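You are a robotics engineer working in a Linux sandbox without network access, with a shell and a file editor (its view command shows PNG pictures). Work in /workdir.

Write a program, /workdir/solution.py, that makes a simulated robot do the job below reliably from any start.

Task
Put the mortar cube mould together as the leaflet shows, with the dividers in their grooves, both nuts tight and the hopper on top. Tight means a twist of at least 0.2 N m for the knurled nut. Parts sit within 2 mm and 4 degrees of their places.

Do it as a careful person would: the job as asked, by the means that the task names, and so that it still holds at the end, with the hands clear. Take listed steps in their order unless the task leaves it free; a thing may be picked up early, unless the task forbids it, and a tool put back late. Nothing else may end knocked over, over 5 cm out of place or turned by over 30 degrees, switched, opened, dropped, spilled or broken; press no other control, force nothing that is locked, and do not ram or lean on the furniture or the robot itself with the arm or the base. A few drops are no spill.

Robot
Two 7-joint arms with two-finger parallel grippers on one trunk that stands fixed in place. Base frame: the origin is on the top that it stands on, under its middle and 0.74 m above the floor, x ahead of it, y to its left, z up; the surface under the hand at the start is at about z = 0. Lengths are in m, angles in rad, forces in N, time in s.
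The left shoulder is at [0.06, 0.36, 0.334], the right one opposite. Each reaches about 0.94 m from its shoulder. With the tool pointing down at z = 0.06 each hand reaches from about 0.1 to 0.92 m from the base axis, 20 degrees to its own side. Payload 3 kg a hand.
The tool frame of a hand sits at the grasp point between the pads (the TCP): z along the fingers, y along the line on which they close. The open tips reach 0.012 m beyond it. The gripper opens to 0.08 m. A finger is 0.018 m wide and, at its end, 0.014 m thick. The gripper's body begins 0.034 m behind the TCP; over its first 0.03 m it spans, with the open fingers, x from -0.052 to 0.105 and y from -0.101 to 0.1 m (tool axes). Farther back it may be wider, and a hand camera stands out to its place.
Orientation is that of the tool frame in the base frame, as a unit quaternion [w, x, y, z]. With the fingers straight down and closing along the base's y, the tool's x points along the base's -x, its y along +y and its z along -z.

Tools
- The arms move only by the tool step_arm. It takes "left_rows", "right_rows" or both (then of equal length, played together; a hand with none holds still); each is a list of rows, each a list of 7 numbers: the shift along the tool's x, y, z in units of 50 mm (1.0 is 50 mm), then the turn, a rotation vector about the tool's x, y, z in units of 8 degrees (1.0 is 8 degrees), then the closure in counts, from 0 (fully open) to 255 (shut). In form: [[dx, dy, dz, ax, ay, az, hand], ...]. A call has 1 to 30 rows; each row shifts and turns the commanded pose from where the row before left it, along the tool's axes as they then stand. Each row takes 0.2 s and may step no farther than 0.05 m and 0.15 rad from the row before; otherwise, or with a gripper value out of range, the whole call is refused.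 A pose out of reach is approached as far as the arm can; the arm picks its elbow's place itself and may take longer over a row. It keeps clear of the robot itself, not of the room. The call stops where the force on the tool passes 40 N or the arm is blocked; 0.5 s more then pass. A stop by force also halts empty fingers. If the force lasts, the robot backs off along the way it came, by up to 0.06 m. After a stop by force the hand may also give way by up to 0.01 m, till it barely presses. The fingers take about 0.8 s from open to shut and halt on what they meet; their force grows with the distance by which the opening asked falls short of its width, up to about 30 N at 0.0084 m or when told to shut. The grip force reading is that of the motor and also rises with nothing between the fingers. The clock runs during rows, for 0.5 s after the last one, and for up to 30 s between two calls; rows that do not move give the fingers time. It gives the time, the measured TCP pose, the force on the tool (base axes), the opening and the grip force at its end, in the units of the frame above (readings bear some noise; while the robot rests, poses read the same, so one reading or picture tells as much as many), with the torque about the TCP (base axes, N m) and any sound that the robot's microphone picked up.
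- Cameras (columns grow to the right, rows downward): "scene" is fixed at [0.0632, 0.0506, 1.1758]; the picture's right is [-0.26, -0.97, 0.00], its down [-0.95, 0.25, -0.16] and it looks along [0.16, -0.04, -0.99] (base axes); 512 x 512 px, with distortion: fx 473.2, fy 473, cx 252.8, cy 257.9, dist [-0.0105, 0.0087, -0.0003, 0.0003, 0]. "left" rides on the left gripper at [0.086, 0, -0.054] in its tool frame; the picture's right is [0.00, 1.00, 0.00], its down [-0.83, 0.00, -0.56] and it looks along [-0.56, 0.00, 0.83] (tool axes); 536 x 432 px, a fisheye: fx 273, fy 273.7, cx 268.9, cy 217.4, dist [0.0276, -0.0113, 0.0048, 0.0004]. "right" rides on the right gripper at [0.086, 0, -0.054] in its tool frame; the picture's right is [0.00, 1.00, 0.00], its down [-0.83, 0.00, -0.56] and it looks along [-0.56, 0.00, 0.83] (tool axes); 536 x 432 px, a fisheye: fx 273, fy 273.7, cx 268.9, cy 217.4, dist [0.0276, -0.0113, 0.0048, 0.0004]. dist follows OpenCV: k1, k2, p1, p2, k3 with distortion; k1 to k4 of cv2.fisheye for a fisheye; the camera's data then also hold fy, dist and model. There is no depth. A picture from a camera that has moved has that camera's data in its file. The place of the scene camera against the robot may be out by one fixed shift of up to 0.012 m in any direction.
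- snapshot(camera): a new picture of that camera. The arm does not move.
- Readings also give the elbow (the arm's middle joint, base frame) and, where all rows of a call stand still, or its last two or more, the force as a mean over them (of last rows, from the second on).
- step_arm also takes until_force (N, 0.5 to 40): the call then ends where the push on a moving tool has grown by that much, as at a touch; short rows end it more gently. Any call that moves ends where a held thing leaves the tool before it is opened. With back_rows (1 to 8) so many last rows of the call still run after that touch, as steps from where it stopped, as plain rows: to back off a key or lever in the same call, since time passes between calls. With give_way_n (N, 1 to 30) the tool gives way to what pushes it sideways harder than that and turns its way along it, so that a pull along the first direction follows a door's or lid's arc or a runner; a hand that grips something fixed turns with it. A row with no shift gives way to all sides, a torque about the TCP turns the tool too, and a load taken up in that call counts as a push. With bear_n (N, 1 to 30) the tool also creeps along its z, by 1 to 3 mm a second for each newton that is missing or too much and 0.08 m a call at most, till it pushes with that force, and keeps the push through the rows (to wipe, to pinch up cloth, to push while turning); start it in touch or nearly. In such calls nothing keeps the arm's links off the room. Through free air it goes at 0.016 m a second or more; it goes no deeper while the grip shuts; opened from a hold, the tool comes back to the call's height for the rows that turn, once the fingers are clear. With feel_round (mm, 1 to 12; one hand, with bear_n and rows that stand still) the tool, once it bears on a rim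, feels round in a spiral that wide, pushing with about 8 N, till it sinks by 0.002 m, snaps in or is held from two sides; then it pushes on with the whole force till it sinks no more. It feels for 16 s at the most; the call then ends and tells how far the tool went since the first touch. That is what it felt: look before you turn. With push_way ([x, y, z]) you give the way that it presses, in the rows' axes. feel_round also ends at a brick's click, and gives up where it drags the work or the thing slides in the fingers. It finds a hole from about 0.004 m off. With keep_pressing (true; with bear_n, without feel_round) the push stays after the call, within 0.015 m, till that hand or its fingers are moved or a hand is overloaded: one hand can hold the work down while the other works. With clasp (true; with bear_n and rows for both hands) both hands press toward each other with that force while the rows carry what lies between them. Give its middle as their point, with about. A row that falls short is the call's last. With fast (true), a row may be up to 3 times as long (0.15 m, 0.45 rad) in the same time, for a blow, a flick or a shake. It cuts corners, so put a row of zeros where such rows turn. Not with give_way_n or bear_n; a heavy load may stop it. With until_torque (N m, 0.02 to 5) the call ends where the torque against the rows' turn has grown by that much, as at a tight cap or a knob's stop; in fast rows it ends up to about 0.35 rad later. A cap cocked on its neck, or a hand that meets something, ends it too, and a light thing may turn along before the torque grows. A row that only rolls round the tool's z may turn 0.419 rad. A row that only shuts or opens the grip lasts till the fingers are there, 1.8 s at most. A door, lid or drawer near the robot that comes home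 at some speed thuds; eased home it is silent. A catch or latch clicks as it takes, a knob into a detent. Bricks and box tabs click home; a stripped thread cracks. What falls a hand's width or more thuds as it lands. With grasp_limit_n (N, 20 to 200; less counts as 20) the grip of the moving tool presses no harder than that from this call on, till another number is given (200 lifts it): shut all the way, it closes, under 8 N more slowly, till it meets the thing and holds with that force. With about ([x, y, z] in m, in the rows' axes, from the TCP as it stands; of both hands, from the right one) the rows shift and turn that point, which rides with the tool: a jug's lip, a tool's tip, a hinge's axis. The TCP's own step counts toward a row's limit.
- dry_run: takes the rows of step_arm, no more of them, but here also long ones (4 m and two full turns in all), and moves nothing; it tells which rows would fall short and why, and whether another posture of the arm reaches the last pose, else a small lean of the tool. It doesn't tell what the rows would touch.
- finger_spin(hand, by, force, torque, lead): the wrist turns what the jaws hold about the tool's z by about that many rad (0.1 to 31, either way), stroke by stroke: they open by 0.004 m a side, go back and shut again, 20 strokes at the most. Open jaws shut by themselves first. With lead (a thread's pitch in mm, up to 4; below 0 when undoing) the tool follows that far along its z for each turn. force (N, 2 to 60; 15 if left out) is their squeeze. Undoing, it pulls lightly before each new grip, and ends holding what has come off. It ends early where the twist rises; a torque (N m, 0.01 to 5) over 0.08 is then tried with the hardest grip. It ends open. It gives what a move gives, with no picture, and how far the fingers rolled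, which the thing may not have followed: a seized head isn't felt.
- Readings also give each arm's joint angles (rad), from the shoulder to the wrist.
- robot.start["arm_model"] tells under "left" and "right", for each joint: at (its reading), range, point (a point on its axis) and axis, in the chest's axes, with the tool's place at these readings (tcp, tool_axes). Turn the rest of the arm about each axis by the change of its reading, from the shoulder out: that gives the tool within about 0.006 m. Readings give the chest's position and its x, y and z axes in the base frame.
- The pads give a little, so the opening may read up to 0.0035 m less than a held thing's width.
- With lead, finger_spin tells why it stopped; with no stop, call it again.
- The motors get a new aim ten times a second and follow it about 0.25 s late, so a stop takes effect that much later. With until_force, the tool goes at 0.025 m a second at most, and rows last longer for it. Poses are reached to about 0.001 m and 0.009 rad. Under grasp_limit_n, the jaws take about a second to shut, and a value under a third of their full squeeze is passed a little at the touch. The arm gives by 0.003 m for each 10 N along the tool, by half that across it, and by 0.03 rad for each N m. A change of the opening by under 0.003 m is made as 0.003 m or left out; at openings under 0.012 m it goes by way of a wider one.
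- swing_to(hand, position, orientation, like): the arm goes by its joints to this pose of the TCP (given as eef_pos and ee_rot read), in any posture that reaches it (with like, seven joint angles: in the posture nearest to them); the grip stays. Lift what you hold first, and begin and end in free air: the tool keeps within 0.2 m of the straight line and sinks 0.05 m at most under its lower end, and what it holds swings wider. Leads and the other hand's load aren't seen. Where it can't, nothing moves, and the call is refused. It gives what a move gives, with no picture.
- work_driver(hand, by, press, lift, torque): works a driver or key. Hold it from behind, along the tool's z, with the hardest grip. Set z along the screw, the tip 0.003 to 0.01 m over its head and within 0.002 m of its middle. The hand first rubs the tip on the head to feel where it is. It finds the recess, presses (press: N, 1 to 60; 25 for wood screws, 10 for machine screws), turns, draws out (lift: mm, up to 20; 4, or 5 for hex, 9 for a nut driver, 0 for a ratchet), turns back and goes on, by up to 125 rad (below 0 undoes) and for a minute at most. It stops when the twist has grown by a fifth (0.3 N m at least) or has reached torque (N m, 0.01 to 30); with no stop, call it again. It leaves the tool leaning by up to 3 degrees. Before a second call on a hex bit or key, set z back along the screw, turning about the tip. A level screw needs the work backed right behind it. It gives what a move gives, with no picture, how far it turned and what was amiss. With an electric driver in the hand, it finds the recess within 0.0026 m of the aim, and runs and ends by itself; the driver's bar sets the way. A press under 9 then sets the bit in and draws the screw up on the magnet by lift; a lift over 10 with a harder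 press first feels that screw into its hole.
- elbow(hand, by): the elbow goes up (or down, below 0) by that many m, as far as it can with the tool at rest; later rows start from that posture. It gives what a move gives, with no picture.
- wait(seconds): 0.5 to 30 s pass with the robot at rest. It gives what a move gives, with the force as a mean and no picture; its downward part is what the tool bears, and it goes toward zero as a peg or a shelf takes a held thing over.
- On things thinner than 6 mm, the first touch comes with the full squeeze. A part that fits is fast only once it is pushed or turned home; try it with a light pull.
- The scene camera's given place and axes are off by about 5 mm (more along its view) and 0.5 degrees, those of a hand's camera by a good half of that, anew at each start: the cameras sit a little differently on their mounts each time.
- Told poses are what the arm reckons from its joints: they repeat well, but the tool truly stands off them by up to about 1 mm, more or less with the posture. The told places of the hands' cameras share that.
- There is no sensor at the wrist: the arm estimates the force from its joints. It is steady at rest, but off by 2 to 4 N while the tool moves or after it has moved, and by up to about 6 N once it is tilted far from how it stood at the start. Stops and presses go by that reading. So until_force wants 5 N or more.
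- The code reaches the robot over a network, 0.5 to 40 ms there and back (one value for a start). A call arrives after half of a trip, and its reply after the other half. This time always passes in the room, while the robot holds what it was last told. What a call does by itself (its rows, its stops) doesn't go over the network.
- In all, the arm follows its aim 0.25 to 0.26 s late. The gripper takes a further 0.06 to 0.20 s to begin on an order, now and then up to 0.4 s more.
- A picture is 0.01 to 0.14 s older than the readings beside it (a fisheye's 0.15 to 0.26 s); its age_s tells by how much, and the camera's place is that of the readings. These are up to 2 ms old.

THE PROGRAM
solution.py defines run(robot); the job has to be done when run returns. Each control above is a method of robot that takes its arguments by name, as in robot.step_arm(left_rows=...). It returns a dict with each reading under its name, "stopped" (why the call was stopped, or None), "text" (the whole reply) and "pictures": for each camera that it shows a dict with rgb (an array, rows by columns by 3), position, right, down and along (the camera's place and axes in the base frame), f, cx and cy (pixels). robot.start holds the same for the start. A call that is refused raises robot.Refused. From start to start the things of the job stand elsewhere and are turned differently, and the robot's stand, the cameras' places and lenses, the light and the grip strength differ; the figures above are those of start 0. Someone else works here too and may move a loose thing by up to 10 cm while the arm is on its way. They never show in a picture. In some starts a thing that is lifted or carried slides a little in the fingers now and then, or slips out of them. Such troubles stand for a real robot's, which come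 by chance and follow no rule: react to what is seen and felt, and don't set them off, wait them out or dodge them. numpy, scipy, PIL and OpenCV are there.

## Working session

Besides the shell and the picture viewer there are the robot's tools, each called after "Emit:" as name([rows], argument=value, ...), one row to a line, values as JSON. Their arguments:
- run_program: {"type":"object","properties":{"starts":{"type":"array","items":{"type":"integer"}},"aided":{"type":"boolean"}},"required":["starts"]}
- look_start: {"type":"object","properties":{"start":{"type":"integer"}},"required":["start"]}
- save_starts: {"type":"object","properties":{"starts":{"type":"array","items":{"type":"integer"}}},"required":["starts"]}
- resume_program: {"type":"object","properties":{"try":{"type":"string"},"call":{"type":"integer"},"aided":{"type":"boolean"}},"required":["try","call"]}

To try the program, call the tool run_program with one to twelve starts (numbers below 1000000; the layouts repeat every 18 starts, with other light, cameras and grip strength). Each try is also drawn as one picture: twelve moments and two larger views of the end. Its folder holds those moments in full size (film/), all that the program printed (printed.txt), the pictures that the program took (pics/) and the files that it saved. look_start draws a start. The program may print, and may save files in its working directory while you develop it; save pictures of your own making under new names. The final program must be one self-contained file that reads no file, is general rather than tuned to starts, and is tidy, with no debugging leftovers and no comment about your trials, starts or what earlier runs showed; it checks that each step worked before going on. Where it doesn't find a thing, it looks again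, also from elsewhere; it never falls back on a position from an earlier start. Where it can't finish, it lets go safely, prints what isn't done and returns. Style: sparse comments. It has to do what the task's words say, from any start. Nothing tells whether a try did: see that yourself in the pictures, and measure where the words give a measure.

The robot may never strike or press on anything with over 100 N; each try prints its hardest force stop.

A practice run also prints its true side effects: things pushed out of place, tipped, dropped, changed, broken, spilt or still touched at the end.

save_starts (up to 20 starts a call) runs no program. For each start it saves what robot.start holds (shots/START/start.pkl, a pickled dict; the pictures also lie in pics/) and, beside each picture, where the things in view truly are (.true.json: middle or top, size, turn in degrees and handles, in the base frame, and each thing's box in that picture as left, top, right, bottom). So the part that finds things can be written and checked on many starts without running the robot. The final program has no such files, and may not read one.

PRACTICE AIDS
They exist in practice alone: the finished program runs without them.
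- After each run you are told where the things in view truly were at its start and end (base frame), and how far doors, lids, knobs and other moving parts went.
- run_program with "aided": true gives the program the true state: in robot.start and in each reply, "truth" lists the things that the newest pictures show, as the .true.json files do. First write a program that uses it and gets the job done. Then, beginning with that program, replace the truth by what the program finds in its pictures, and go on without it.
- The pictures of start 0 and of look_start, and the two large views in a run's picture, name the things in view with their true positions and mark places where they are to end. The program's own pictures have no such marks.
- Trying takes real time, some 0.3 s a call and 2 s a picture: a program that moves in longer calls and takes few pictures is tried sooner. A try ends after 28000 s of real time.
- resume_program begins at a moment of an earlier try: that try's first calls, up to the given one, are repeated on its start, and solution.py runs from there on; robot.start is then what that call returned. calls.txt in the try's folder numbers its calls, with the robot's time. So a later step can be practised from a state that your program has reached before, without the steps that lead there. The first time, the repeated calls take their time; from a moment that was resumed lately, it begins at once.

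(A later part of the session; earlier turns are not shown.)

Emit:
run_program(starts=[38,40,42,43,46,47,19,53,26,45,14,33])

```text
start 38: the program ran to its end; ended at 1126 s after 805 calls; force stops 0; side effects: none; picture: runs/021_start38/film.png
truly, at the start (base frame, m): mould base middle [0.383, 0.069, 0.038], turned 73.0 degrees; mould middle wall middle [0.031, 0.155, 0.02], turned -34.0 degrees; mould side wall middle [0.179, 0.225, 0.02], turned -83.0 degrees; mould side wall middle [0.141, -0.19, 0.02], turned -85.0 degrees; mould divider middle [0.243, 0.363, 0.026], turned -91.0 degrees; mould divider middle [0.243, 0.325, 0.026], turned -91.0 degrees; mould divider middle [0.242, 0.287, 0.026], turned -91.0 degrees; mould divider middle [0.242, 0.249, 0.026], turned -91.0 degrees; clamp bar middle [0.534, 0.375, 0.009], turned 8.0 degrees; mould divider middle [0.36, -0.147, 0.026], turned -85.0 degrees; mould divider middle [0.364, -0.185, 0.026], turned -85.0 degrees; mould divider middle [0.367, -0.222, 0.026], turned -85.0 degrees; mould divider middle [0.37, -0.26, 0.026], turned -85.0 degrees; clamp bar middle [0.423, 0.329, 0.009], turned -81.0 degrees; filling hopper middle [0.483, -0.19, 0.02], turned -80.0 degrees; knurled nut middle [0.441, 0.405, 0.009], turned -43.0 degrees
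truly, at the end (base frame, m): mould base middle [0.383, 0.069, 0.038], turned 73.0 degrees; mould middle wall middle [0.383, 0.069, 0.035], turned -107.0 degrees; mould side wall middle [0.331, 0.085, 0.035], turned -107.0 degrees; mould side wall middle [0.435, 0.053, 0.035], turned 73.0 degrees; mould divider middle [0.388, -0.008, 0.035], turned -107.0 degrees; mould divider middle [0.402, 0.038, 0.035], turned -107.0 degrees; mould divider middle [0.43, 0.13, 0.035], turned -107.0 degrees; mould divider middle [0.416, 0.084, 0.035], turned -107.0 degrees; clamp bar middle [0.412, 0.163, 0.056], turned -107.0 degrees; mould divider middle [0.378, 0.145, 0.035], turned -107.0 degrees; mould divider middle [0.336, 0.008, 0.035], turned -107.0 degrees; mould divider middle [0.351, 0.054, 0.035], turned 73.0 degrees; mould divider middle [0.364, 0.1, 0.035], turned -107.0 degrees; clamp bar middle [0.354, -0.025, 0.056], turned -107.0 degrees; filling hopper middle [0.383, 0.069, 0.068], turned -107.0 degrees; knurled nut middle [0.412, 0.162, 0.074], turned 29.0 degrees
The mould is put together.

start 40: the program ran to its end; ended at 630 s after 388 calls; force stops 0; side effects: none; picture: runs/021_start40/film.png
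truly, at the start (base frame, m): mould base middle [0.302, 0.294, 0.038], turned 150.0 degrees; mould middle wall middle [0.057, 0.136, 0.02], turned 103.0 degrees; mould side wall middle [0.044, 0.618, 0.02], turned 121.0 degrees; mould side wall middle [0.199, -0.141, 0.02], turned -152.0 degrees; mould divider middle [0.19, 0.567, 0.026], turned -84.0 degrees; mould divider middle [0.194, 0.529, 0.026], turned -84.0 degrees; mould divider middle [0.198, 0.492, 0.026], turned -84.0 degrees; mould divider middle [0.202, 0.454, 0.026], turned -84.0 degrees; clamp bar middle [0.268, 0.642, 0.009], turned 12.0 degrees; mould divider middle [0.291, 0.076, 0.026], turned -80.0 degrees; mould divider middle [0.297, 0.039, 0.026], turned -80.0 degrees; mould divider middle [0.304, 0.001, 0.026], turned -80.0 degrees; mould divider middle [0.311, -0.036, 0.026], turned -80.0 degrees; clamp bar middle [0.319, 0.507, 0.009], turned -104.0 degrees; filling hopper middle [0.537, 0.007, 0.02], turned 86.0 degrees; knurled nut middle [0.181, 0.703, 0.009], turned -95.0 degrees
truly, at the end (base frame, m): mould base middle [0.315, 0.271, 0.038], turned 141.0 degrees; mould middle wall middle [0.315, 0.271, 0.035], turned -39.0 degrees; mould side wall middle [0.281, 0.229, 0.035], turned -39.0 degrees; mould side wall middle [0.349, 0.313, 0.035], turned 140.0 degrees; mould divider middle [0.19, 0.567, 0.026], turned -84.0 degrees; mould divider middle [0.194, 0.529, 0.026], turned -84.0 degrees; mould divider middle [0.198, 0.492, 0.026], turned -84.0 degrees; mould divider middle [0.202, 0.454, 0.026], turned -84.0 degrees; clamp bar middle [0.268, 0.642, 0.009], turned 12.0 degrees; mould divider middle [0.316, 0.235, 0.035], turned 140.0 degrees; mould divider middle [0.354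, 0.205, 0.035], turned -39.0 degrees; mould divider middle [0.304, 0.0, 0.026], turned -80.0 degrees; mould divider middle [0.28, 0.266, 0.035], turned 140.0 degrees; clamp bar middle [0.319, 0.507, 0.009], turned -104.0 degrees; filling hopper middle [0.537, 0.007, 0.02], turned 86.0 degrees; knurled nut middle [0.181, 0.703, 0.009], turned -95.0 degrees
Stopped: no way to move the divider. Not done: 1 x divider to fit, 4 x divider to fit, 2 x clamp bar to fit, 2 x nut to fit, 1 x hopper to fit, 2 x nut to tighten.

start 42: the program ran to its end; ended at 1368 s after 983 calls; force stops 0; side effects: none; picture: runs/021_start42/film.png
truly, at the start (base frame, m): mould base middle [0.328, 0.091, 0.038], turned -101.0 degrees; mould middle wall middle [0.163, 0.009, 0.02], turned -93.0 degrees; mould side wall middle [0.007, 0.188, 0.02], turned -49.0 degrees; mould side wall middle [0.252, -0.173, 0.02], turned 94.0 degrees; mould divider middle [0.233, 0.416, 0.026], turned -90.0 degrees; mould divider middle [0.234, 0.378, 0.026], turned -90.0 degrees; mould divider middle [0.234, 0.34, 0.026], turned -90.0 degrees; mould divider middle [0.234, 0.302, 0.026], turned -90.0 degrees; clamp bar middle [0.353, 0.307, 0.009], turned -119.0 degrees; mould divider middle [0.101, -0.007, 0.026], turned -94.0 degrees; mould divider middle [0.098, -0.045, 0.026], turned -94.0 degrees; mould divider middle [0.096, -0.082, 0.026], turned -94.0 degrees; mould divider middle [0.094, -0.12, 0.026], turned -94.0 degrees; clamp bar middle [0.459, 0.477, 0.009], turned 141.0 degrees; filling hopper middle [0.42, -0.262, 0.02], turned -4.0 degrees; knurled nut middle [0.349, 0.425, 0.009], turned 110.0 degrees
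truly, at the end (base frame, m): mould base middle [0.327, 0.091, 0.038], turned -101.0 degrees; mould middle wall middle [0.327, 0.091, 0.035], turned -101.0 degrees; mould side wall middle [0.274, 0.101, 0.035], turned -101.0 degrees; mould side wall middle [0.381, 0.081, 0.035], turned 79.0 degrees; mould divider middle [0.296, 0.072, 0.035], turned 79.0 degrees; mould divider middle [0.314, 0.167, 0.035], turned 79.0 degrees; mould divider middle [0.35, 0.063, 0.035], turned -100.0 degrees; mould divider middle [0.359, 0.11, 0.035], turned -100.0 degrees; clamp bar middle [0.346, 0.188, 0.056], turned 79.0 degrees; mould divider middle [0.305, 0.12, 0.035], turned 79.0 degrees; mould divider middle [0.287, 0.025, 0.035], turned -101.0 degrees; mould divider middle [0.341, 0.015, 0.035], turned -100.0 degrees; mould divider middle [0.368, 0.157, 0.035], turned -100.0 degrees; clamp bar middle [0.309, -0.006, 0.056], turned -101.0 degrees; filling hopper middle [0.328, 0.091, 0.068], turned -101.0 degrees; knurled nut middle [0.346, 0.188, 0.074], turned 2.0 degrees
The mould is put together.

start 43: the program ran to its end; ended at 1083 s after 769 calls; force stops 0; side effects: none; picture: runs/021_start43/film.png
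truly, at the start (base frame, m): mould base middle [0.375, -0.057, 0.038], turned 114.0 degrees; mould middle wall middle [0.193, 0.007, 0.02], turned -77.0 degrees; mould side wall middle [0.23, -0.266, 0.02], turned -80.0 degrees; mould divider middle [0.273, 0.23, 0.026], turned -90.0 degrees; mould divider middle [0.273, 0.192, 0.026], turned -90.0 degrees; mould divider middle [0.273, 0.154, 0.026], turned -90.0 degrees; mould divider middle [0.273, 0.116, 0.026], turned -90.0 degrees; clamp bar middle [0.442, 0.194, 0.009], turned 0.0 degrees; mould divider middle [0.387, -0.277, 0.026], turned -80.0 degrees; mould divider middle [0.394, -0.315, 0.026], turned -80.0 degrees; mould divider middle [0.401, -0.352, 0.026], turned -80.0 degrees; mould divider middle [0.408, -0.389, 0.026], turned -80.0 degrees; clamp bar middle [0.352, 0.285, 0.009], turned -150.0 degrees; filling hopper middle [0.543, -0.308, 0.02], turned -62.0 degrees; knurled nut middle [0.243, 0.348, 0.009], turned 175.0 degrees; leaflet middle [0.653, 0.054, 0.133], turned -84.0 degrees
truly, at the end (base frame, m): mould base middle [0.375, -0.057, 0.038], turned 114.0 degrees; mould middle wall middle [0.374, -0.057, 0.035], turned -65.0 degrees; mould side wall middle [0.424, -0.035, 0.035], turned 115.0 degrees; mould side wall middle [0.325, -0.079, 0.035], turned -66.0 degrees; mould divider middle [0.36, -0.09, 0.035], turned 114.0 degrees; mould divider middle [0.32, -0.003, 0.035], turned -65.0 degrees; mould divider middle [0.38, -0.133, 0.035], turned 114.0 degrees; mould divider middle [0.34, -0.046, 0.035], turned -66.0 degrees; clamp bar middle [0.416, -0.147, 0.056], turned -66.0 degrees; mould divider middle [0.39, -0.024, 0.035], turned 114.0 degrees; mould divider middle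 [0.409, -0.068, 0.035], turned -66.0 degrees; mould divider middle [0.369, 0.019, 0.035], turned 114.0 degrees; mould divider middle [0.429, -0.111, 0.035], turned -66.0 degrees; clamp bar middle [0.334, 0.033, 0.056], turned 115.0 degrees; filling hopper middle [0.375, -0.057, 0.068], turned 115.0 degrees; knurled nut middle [0.415, -0.147, 0.074], turned -167.0 degrees
The mould is put together.

start 46: the program ran to its end; ended at 3270 s after 1524 calls; force stops 4, the hardest at 53 N; side effects: none; picture: runs/021_start46/film.png
truly, at the start (base frame, m): mould base middle [0.427, 0.004, 0.038], turned -94.0 degrees; mould middle wall middle [0.157, -0.08, 0.02], turned 90.0 degrees; mould side wall middle [0.234, 0.243, 0.02], turned -84.0 degrees; mould side wall middle [0.259, -0.129, 0.02], turned -89.0 degrees; mould divider middle [0.315, 0.284, 0.026], turned -74.0 degrees; mould divider middle [0.325, 0.247, 0.026], turned -74.0 degrees; mould divider middle [0.335, 0.211, 0.026], turned -74.0 degrees; mould divider middle [0.346, 0.174, 0.026], turned -74.0 degrees; clamp bar middle [0.352, 0.393, 0.009], turned -99.0 degrees; mould divider middle [0.326, -0.175, 0.026], turned -85.0 degrees; mould divider middle [0.33, -0.213, 0.026], turned -85.0 degrees; mould divider middle [0.333, -0.251, 0.026], turned -85.0 degrees; mould divider middle [0.336, -0.289, 0.026], turned -85.0 degrees; clamp bar middle [-0.002, 0.22, 0.009], turned -89.0 degrees; filling hopper middle [0.484, -0.265, 0.02], turned -88.0 degrees; knurled nut middle [0.143, 0.193, 0.009], turned 13.0 degrees
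truly, at the end (base frame, m): mould base middle [0.427, 0.004, 0.038], turned -94.0 degrees; mould middle wall middle [0.427, 0.005, 0.035], turned 86.0 degrees; mould side wall middle [0.481, 0.001, 0.035], turned 86.0 degrees; mould side wall middle [0.373, 0.008, 0.035], turned -94.0 degrees; mould divider middle [0.452, -0.021, 0.035], turned -94.0 degrees; mould divider middle [0.449, -0.069, 0.035], turned -94.0 degrees; mould divider middle [0.402, 0.031, 0.035], turned 87.0 degrees; mould divider middle [0.398, -0.017, 0.035], turned 87.0 degrees; clamp bar middle [0.421, -0.093, 0.056], turned -94.0 degrees; mould divider middle [0.455, 0.027, 0.035], turned -94.0 degrees; mould divider middle [0.459, 0.075, 0.035], turned -94.0 degrees; mould divider middle [0.405, 0.078, 0.035], turned -93.0 degrees; mould divider middle [0.395, -0.065, 0.035], turned 87.0 degrees; clamp bar middle [0.391, 0.32, 0.01], turned 3.0 degrees; filling hopper middle [0.484, -0.265, 0.02], turned -88.0 degrees; knurled nut middle [0.129, 0.287, 0.009], turned 14.0 degrees
Stopped: the clamp bar was missed by the fingers. Not done: 1 x clamp bar to fit, 2 x nut to fit, 1 x hopper to fit, 2 x nut to tighten.

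start 47: the program ran to its end; ended at 1229 s after 847 calls; force stops 0; side effects: none; picture: runs/021_start47/film.png
truly, at the start (base frame, m): mould base middle [0.427, -0.075, 0.038], turned -97.0 degrees; mould middle wall middle [0.136, -0.073, 0.02], turned 178.0 degrees; mould side wall middle [0.145, 0.106, 0.02], turned -15.0 degrees; mould side wall middle [0.51, -0.445, 0.02], turned -178.0 degrees; mould divider middle [0.294, 0.199, 0.026], turned -86.0 degrees; mould divider middle [0.297, 0.161, 0.026], turned -86.0 degrees; mould divider middle [0.3, 0.123, 0.026], turned -86.0 degrees; mould divider middle [0.302, 0.085, 0.026], turned -86.0 degrees; clamp bar middle [0.449, 0.321, 0.009], turned 169.0 degrees; mould divider middle [0.28, -0.285, 0.026], turned -81.0 degrees; mould divider middle [0.286, -0.323, 0.026], turned -81.0 degrees; mould divider middle [0.292, -0.36, 0.026], turned -81.0 degrees; mould divider middle [0.298, -0.398, 0.026], turned -81.0 degrees; clamp bar middle [0.431, 0.216, 0.009], turned -77.0 degrees; filling hopper middle [0.444, -0.328, 0.02], turned -86.0 degrees; knurled nut middle [0.173, 0.241, 0.009], turned -129.0 degrees
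truly, at the end (base frame, m): mould base middle [0.427, -0.075, 0.038], turned -97.0 degrees; mould middle wall middle [0.428, -0.075, 0.035], turned 83.0 degrees; mould side wall middle [0.374, -0.068, 0.035], turned -97.0 degrees; mould side wall middle [0.481, -0.082, 0.035], turned 83.0 degrees; mould divider middle [0.464, -0.007, 0.035], turned 82.0 degrees; mould divider middle [0.452, -0.102, 0.035], turned -97.0 degrees; mould divider middle [0.457, -0.055, 0.035], turned -97.0 degrees; mould divider middle [0.446, -0.15, 0.035], turned 82.0 degrees; clamp bar middle [0.44, 0.022, 0.056], turned 83.0 degrees; mould divider middle [0.409, 0.0, 0.035], turned 83.0 degrees; mould divider middle [0.391, -0.143, 0.035], turned 83.0 degrees; mould divider middle [0.397, -0.096, 0.035], turned 83.0 degrees; mould divider middle [0.404, -0.048, 0.035], turned 83.0 degrees; clamp bar middle [0.415, -0.173, 0.056], turned 83.0 degrees; filling hopper middle [0.427, -0.076, 0.068], turned 83.0 degrees; knurled nut middle [0.415, -0.172, 0.074], turned -137.0 degrees
The mould is put together.

start 19: the program ran to its end; ended at 1164 s after 817 calls; force stops 0; side effects: none; picture: runs/021_start19/film.png
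truly, at the start (base frame, m): mould base middle [0.348, 0.003, 0.038], turned 95.0 degrees; mould middle wall middle [0.139, -0.023, 0.02], turned -94.0 degrees; mould side wall middle [0.253, 0.341, 0.02], turned -97.0 degrees; mould side wall middle [0.144, -0.184, 0.02], turned 6.0 degrees; mould divider middle [0.315, 0.297, 0.026], turned -93.0 degrees; mould divider middle [0.313, 0.259, 0.026], turned -93.0 degrees; mould divider middle [0.31, 0.221, 0.026], turned -93.0 degrees; mould divider middle [0.308, 0.183, 0.026], turned -93.0 degrees; clamp bar middle [0.421, 0.412, 0.009], turned -170.0 degrees; mould divider middle [0.304, -0.227, 0.026], turned -92.0 degrees; mould divider middle [0.303, -0.265, 0.026], turned -92.0 degrees; mould divider middle [0.302, -0.303, 0.026], turned -92.0 degrees; mould divider middle [0.301, -0.341, 0.026], turned -92.0 degrees; clamp bar middle [0.181, 0.232, 0.009], turned -170.0 degrees; filling hopper middle [0.471, -0.388, 0.02], turned -149.0 degrees; knurled nut middle [0.474, -0.035, 0.009], turned -171.0 degrees
truly, at the end (base frame, m): mould base middle [0.348, 0.003, 0.038], turned 95.0 degrees; mould middle wall middle [0.348, 0.003, 0.035], turned 95.0 degrees; mould side wall middle [0.402, 0.008, 0.035], turned 95.0 degrees; mould side wall middle [0.294, -0.002, 0.035], turned -85.0 degrees; mould divider middle [0.377, -0.018, 0.035], turned -85.0 degrees; mould divider middle [0.315, 0.073, 0.035], turned 95.0 degrees; mould divider middle [0.327, -0.071, 0.035], turned -84.0 degrees; mould divider middle [0.319, 0.025, 0.035], turned 95.0 degrees; clamp bar middle [0.356, -0.094, 0.056], turned 95.0 degrees; mould divider middle [0.323, -0.023, 0.035], turned 95.0 degrees; mould divider middle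 [0.368, 0.077, 0.035], turned 95.0 degrees; mould divider middle [0.373, 0.029, 0.035], turned 95.0 degrees; mould divider middle [0.382, -0.066, 0.035], turned -85.0 degrees; clamp bar middle [0.34, 0.101, 0.056], turned -85.0 degrees; filling hopper middle [0.348, 0.004, 0.068], turned -85.0 degrees; knurled nut middle [0.339, 0.101, 0.074], turned 12.0 degrees
The mould is put together.

start 53: the program ran to its end; ended at 1158 s after 818 calls; force stops 0; side effects: none; picture: runs/021_start53/film.png
truly, at the start (base frame, m): mould base middle [0.409, -0.161, 0.038], turned -79.0 degrees; mould middle wall middle [0.143, -0.061, 0.02], turned -50.0 degrees; mould side wall middle [0.181, 0.191, 0.02], turned -161.0 degrees; mould side wall middle [0.311, -0.486, 0.02], turned -47.0 degrees; mould divider middle [0.35, 0.138, 0.026], turned -92.0 degrees; mould divider middle [0.349, 0.1, 0.026], turned -92.0 degrees; mould divider middle [0.348, 0.062, 0.026], turned -92.0 degrees; mould divider middle [0.347, 0.024, 0.026], turned -92.0 degrees; clamp bar middle [0.227, -0.272, 0.009], turned 89.0 degrees; mould divider middle [0.41, -0.362, 0.026], turned -77.0 degrees; mould divider middle [0.418, -0.399, 0.026], turned -77.0 degrees; mould divider middle [0.426, -0.436, 0.026], turned -77.0 degrees; mould divider middle [0.435, -0.473, 0.026], turned -77.0 degrees; clamp bar middle [0.538, 0.134, 0.009], turned -97.0 degrees; filling hopper middle [0.542, -0.414, 0.02], turned 102.0 degrees; knurled nut middle [0.217, -0.198, 0.009], turned 34.0 degrees
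truly, at the end (base frame, m): mould base middle [0.409, -0.161, 0.038], turned -79.0 degrees; mould middle wall middle [0.409, -0.162, 0.035], turned 101.0 degrees; mould side wall middle [0.356, -0.172, 0.035], turned -79.0 degrees; mould side wall middle [0.462, -0.152, 0.035], turned 101.0 degrees; mould divider middle [0.396, -0.237, 0.035], turned 101.0 degrees; mould divider middle [0.448, -0.227, 0.035], turned 101.0 degrees; mould divider middle [0.439, -0.18, 0.035], turned -80.0 degrees; mould divider middle [0.422, -0.086, 0.035], turned -80.0 degrees; clamp bar middle [0.427, -0.257, 0.056], turned 100.0 degrees; mould divider middle [0.387, -0.19, 0.035], turned -80.0 degrees; mould divider middle [0.378, -0.143, 0.035], turned -79.0 degrees; mould divider middle [0.369, -0.096, 0.035], turned -79.0 degrees; mould divider middle [0.43, -0.133, 0.035], turned -80.0 degrees; clamp bar middle [0.392, -0.066, 0.056], turned 100.0 degrees; filling hopper middle [0.409, -0.161, 0.068], turned 101.0 degrees; knurled nut middle [0.427, -0.258, 0.074], turned 114.0 degrees
The mould is put together.

start 26: the program ran to its end; ended at 1102 s after 741 calls; force stops 0; side effects: none; picture: runs/021_start26/film.png
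truly, at the start (base frame, m): mould base middle [0.348, 0.07, 0.038], turned 55.0 degrees; mould middle wall middle [0.18, 0.015, 0.02], turned -80.0 degrees; mould side wall middle [0.009, 0.171, 0.02], turned 176.0 degrees; mould side wall middle [0.204, -0.302, 0.02], turned 139.0 degrees; mould divider middle [0.23, 0.398, 0.026], turned -79.0 degrees; mould divider middle [0.237, 0.361, 0.026], turned -79.0 degrees; mould divider middle [0.244, 0.324, 0.026], turned -79.0 degrees; mould divider middle [0.252, 0.286, 0.026], turned -79.0 degrees; clamp bar middle [0.352, 0.246, 0.009], turned -75.0 degrees; mould divider middle [0.331, -0.117, 0.026], turned -79.0 degrees; mould divider middle [0.338, -0.154, 0.026], turned -79.0 degrees; mould divider middle [0.345, -0.192, 0.026], turned -79.0 degrees; mould divider middle [0.352, -0.229, 0.026], turned -79.0 degrees; clamp bar middle [0.414, 0.519, 0.009], turned -132.0 degrees; filling hopper middle [0.508, -0.213, 0.02], turned -169.0 degrees; knurled nut middle [0.444, 0.327, 0.009], turned -149.0 degrees
truly, at the end (base frame, m): mould base middle [0.348, 0.07, 0.038], turned 55.0 degrees; mould middle wall middle [0.349, 0.07, 0.035], turned -125.0 degrees; mould side wall middle [0.393, 0.039, 0.035], turned 55.0 degrees; mould side wall middle [0.304, 0.101, 0.035], turned -125.0 degrees; mould divider middle [0.33, -0.004, 0.035], turned -125.0 degrees; mould divider middle [0.357, 0.035, 0.035], turned -125.0 degrees; mould divider middle [0.385, 0.074, 0.035], turned -125.0 degrees; mould divider middle [0.412, 0.114, 0.035], turned -125.0 degrees; clamp bar middle [0.404, 0.151, 0.056], turned -125.0 degrees; mould divider middle [0.312, 0.066, 0.035], turned -124.0 degrees; mould divider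 middle [0.34, 0.105, 0.035], turned -124.0 degrees; mould divider middle [0.368, 0.144, 0.035], turned 56.0 degrees; mould divider middle [0.285, 0.026, 0.035], turned -124.0 degrees; clamp bar middle [0.292, -0.011, 0.056], turned -125.0 degrees; filling hopper middle [0.349, 0.071, 0.068], turned 55.0 degrees; knurled nut middle [0.292, -0.01, 0.074], turned 127.0 degrees
The mould is put together.

start 45: the program ran to its end; ended at 1039 s after 730 calls; force stops 0; side effects: none; picture: runs/021_start45/film.png
truly, at the start (base frame, m): mould base middle [0.371, -0.099, 0.038], turned -1.0 degrees; mould middle wall middle [0.175, -0.107, 0.02], turned -85.0 degrees; mould side wall middle [0.16, 0.174, 0.02], turned -91.0 degrees; mould side wall middle [0.109, -0.112, 0.02], turned 100.0 degrees; mould divider middle [0.328, 0.164, 0.026], turned -65.0 degrees; mould divider middle [0.344, 0.129, 0.026], turned -65.0 degrees; mould divider middle [0.361, 0.095, 0.026], turned -65.0 degrees; mould divider middle [0.377, 0.061, 0.026], turned -65.0 degrees; clamp bar middle [0.575, 0.248, 0.009], turned -171.0 degrees; mould divider middle [0.299, -0.284, 0.026], turned -101.0 degrees; mould divider middle [0.292, -0.322, 0.026], turned -101.0 degrees; mould divider middle [0.285, -0.359, 0.026], turned -101.0 degrees; mould divider middle [0.278, -0.396, 0.026], turned -101.0 degrees; clamp bar middle [0.471, 0.064, 0.009], turned -14.0 degrees; filling hopper middle [0.419, -0.34, 0.02], turned -92.0 degrees; knurled nut middle [0.319, 0.309, 0.009], turned -158.0 degrees
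truly, at the end (base frame, m): mould base middle [0.372, -0.099, 0.038], turned -1.0 degrees; mould middle wall middle [0.372, -0.1, 0.035], turned -1.0 degrees; mould side wall middle [0.371, -0.153, 0.035], turned -1.0 degrees; mould side wall middle [0.373, -0.045, 0.035], turned 179.0 degrees; mould divider middle [0.349, -0.072, 0.035], turned -2.0 degrees; mould divider middle [0.444, -0.075, 0.035], turned 179.0 degrees; mould divider middle [0.397, -0.073, 0.035], turned 179.0 degrees; clamp bar middle [0.274, -0.097, 0.056], turned 179.0 degrees; mould divider middle [0.347, -0.126, 0.035], turned 178.0 degrees; mould divider middle [0.443, -0.128, 0.035], turned 178.0 degrees; mould divider middle [0.395, -0.127, 0.035], turned 179.0 degrees; clamp bar middle [0.47, -0.102, 0.056], turned -1.0 degrees; filling hopper middle [0.372, -0.1, 0.068], turned 178.0 degrees; knurled nut middle [0.469, -0.102, 0.074], turned -26.0 degrees; knurled nut middle [0.274, -0.097, 0.074], turned 177.0 degrees
The mould is put together.

start 14: the program ran to its end; ended at 1010 s after 704 calls; force stops 0; side effects: none; picture: runs/021_start14/film.png
truly, at the start (base frame, m): mould base middle [0.402, 0.063, 0.038], turned -107.0 degrees; mould middle wall middle [0.248, 0.124, 0.02], turned -99.0 degrees; mould side wall middle [0.483, 0.486, 0.02], turned -174.0 degrees; mould side wall middle [0.093, 0.079, 0.02], turned 79.0 degrees; mould divider middle [0.37, 0.356, 0.026], turned -111.0 degrees; mould divider middle [0.356, 0.32, 0.026], turned -111.0 degrees; mould divider middle [0.343, 0.285, 0.026], turned -111.0 degrees; mould divider middle [0.329, 0.249, 0.026], turned -111.0 degrees; clamp bar middle [0.245, 0.42, 0.009],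 turned 171.0 degrees; mould divider middle [0.278, -0.135, 0.026], turned -109.0 degrees; mould divider middle [0.266, -0.171, 0.026], turned -109.0 degrees; mould divider middle [0.253, -0.206, 0.026], turned -109.0 degrees; mould divider middle [0.24, -0.242, 0.026], turned -109.0 degrees; clamp bar middle [0.503, 0.231, 0.009], turned 67.0 degrees; filling hopper middle [0.415, -0.239, 0.02], turned 49.0 degrees; knurled nut middle [0.538, 0.303, 0.009], turned 129.0 degrees
truly, at the end (base frame, m): mould base middle [0.402, 0.063, 0.038], turned -108.0 degrees; mould middle wall middle [0.402, 0.063, 0.035], turned 72.0 degrees; mould side wall middle [0.35, 0.08, 0.035], turned -108.0 degrees; mould side wall middle [0.453, 0.047, 0.035], turned 72.0 degrees; mould divider middle [0.383, 0.095, 0.035], turned -107.0 degrees; mould divider middle [0.368, 0.049, 0.035], turned -107.0 degrees; mould divider middle [0.42, 0.032, 0.035], turned -108.0 degrees; mould divider middle [0.435, 0.078, 0.035], turned 72.0 degrees; clamp bar middle [0.431, 0.157, 0.056], turned 72.0 degrees; mould divider middle [0.406, -0.014, 0.035], turned -108.0 degrees; mould divider middle [0.355, 0.003, 0.035], turned 73.0 degrees; mould divider middle [0.449, 0.124, 0.035], turned 73.0 degrees; mould divider middle [0.398, 0.14, 0.035], turned 73.0 degrees; clamp bar middle [0.372, -0.03, 0.056], turned -108.0 degrees; filling hopper middle [0.402, 0.063, 0.068], turned -108.0 degrees; knurled nut middle [0.431, 0.157, 0.074], turned 163.0 degrees
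The mould is put together.

start 33: the program ran to its end; ended at 1165 s after 763 calls; force stops 0; side effects: none; picture: runs/021_start33/film.png
truly, at the start (base frame, m): mould base middle [0.425, 0.218, 0.038], turned -103.0 degrees; mould middle wall middle [0.273, 0.277, 0.02], turned -92.0 degrees; mould side wall middle [0.138, 0.494, 0.02], turned -32.0 degrees; mould side wall middle [0.157, 0.091, 0.02], turned -124.0 degrees; mould divider middle [0.302, 0.544, 0.026], turned -83.0 degrees; mould divider middle [0.307, 0.507, 0.026], turned -83.0 degrees; mould divider middle [0.311, 0.469, 0.026], turned -83.0 degrees; mould divider middle [0.316, 0.431, 0.026], turned -83.0 degrees; clamp bar middle [0.432, 0.455, 0.009], turned -80.0 degrees; mould divider middle [0.28, 0.029, 0.026], turned -83.0 degrees; mould divider middle [0.285, -0.009, 0.026], turned -83.0 degrees; mould divider middle [0.29, -0.047, 0.026], turned -83.0 degrees; mould divider middle [0.295, -0.084, 0.026], turned -83.0 degrees; clamp bar middle [0.466, 0.545, 0.009], turned 87.0 degrees; filling hopper middle [0.449, -0.059, 0.02], turned -70.0 degrees; knurled nut middle [0.173, 0.244, 0.009], turned 165.0 degrees
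truly, at the end (base frame, m): mould base middle [0.425, 0.218, 0.038], turned -103.0 degrees; mould middle wall middle [0.426, 0.218, 0.035], turned 77.0 degrees; mould side wall middle [0.373, 0.231, 0.035], turned -103.0 degrees; mould side wall middle [0.478, 0.206, 0.035], turned 77.0 degrees; mould divider middle [0.405, 0.248, 0.035], turned -103.0 degrees; mould divider middle [0.394, 0.201, 0.035], turned -103.0 degrees; mould divider middle [0.383, 0.154, 0.035], turned 77.0 degrees; mould divider middle [0.416, 0.295, 0.035], turned -103.0 degrees; clamp bar middle [0.448, 0.314, 0.056], turned 77.0 degrees; mould divider middle [0.457, 0.236, 0.035], turned 77.0 degrees; mould divider middle [0.436, 0.142, 0.035], turned 77.0 degrees; mould divider middle [0.446, 0.189, 0.035], turned 77.0 degrees; mould divider middle [0.468, 0.282, 0.035], turned -103.0 degrees; clamp bar middle [0.404, 0.122, 0.056], turned 77.0 degrees; filling hopper middle [0.426, 0.218, 0.068], turned 77.0 degrees; knurled nut middle [0.447, 0.314, 0.074], turned -132.0 degrees
The mould is put together.
```

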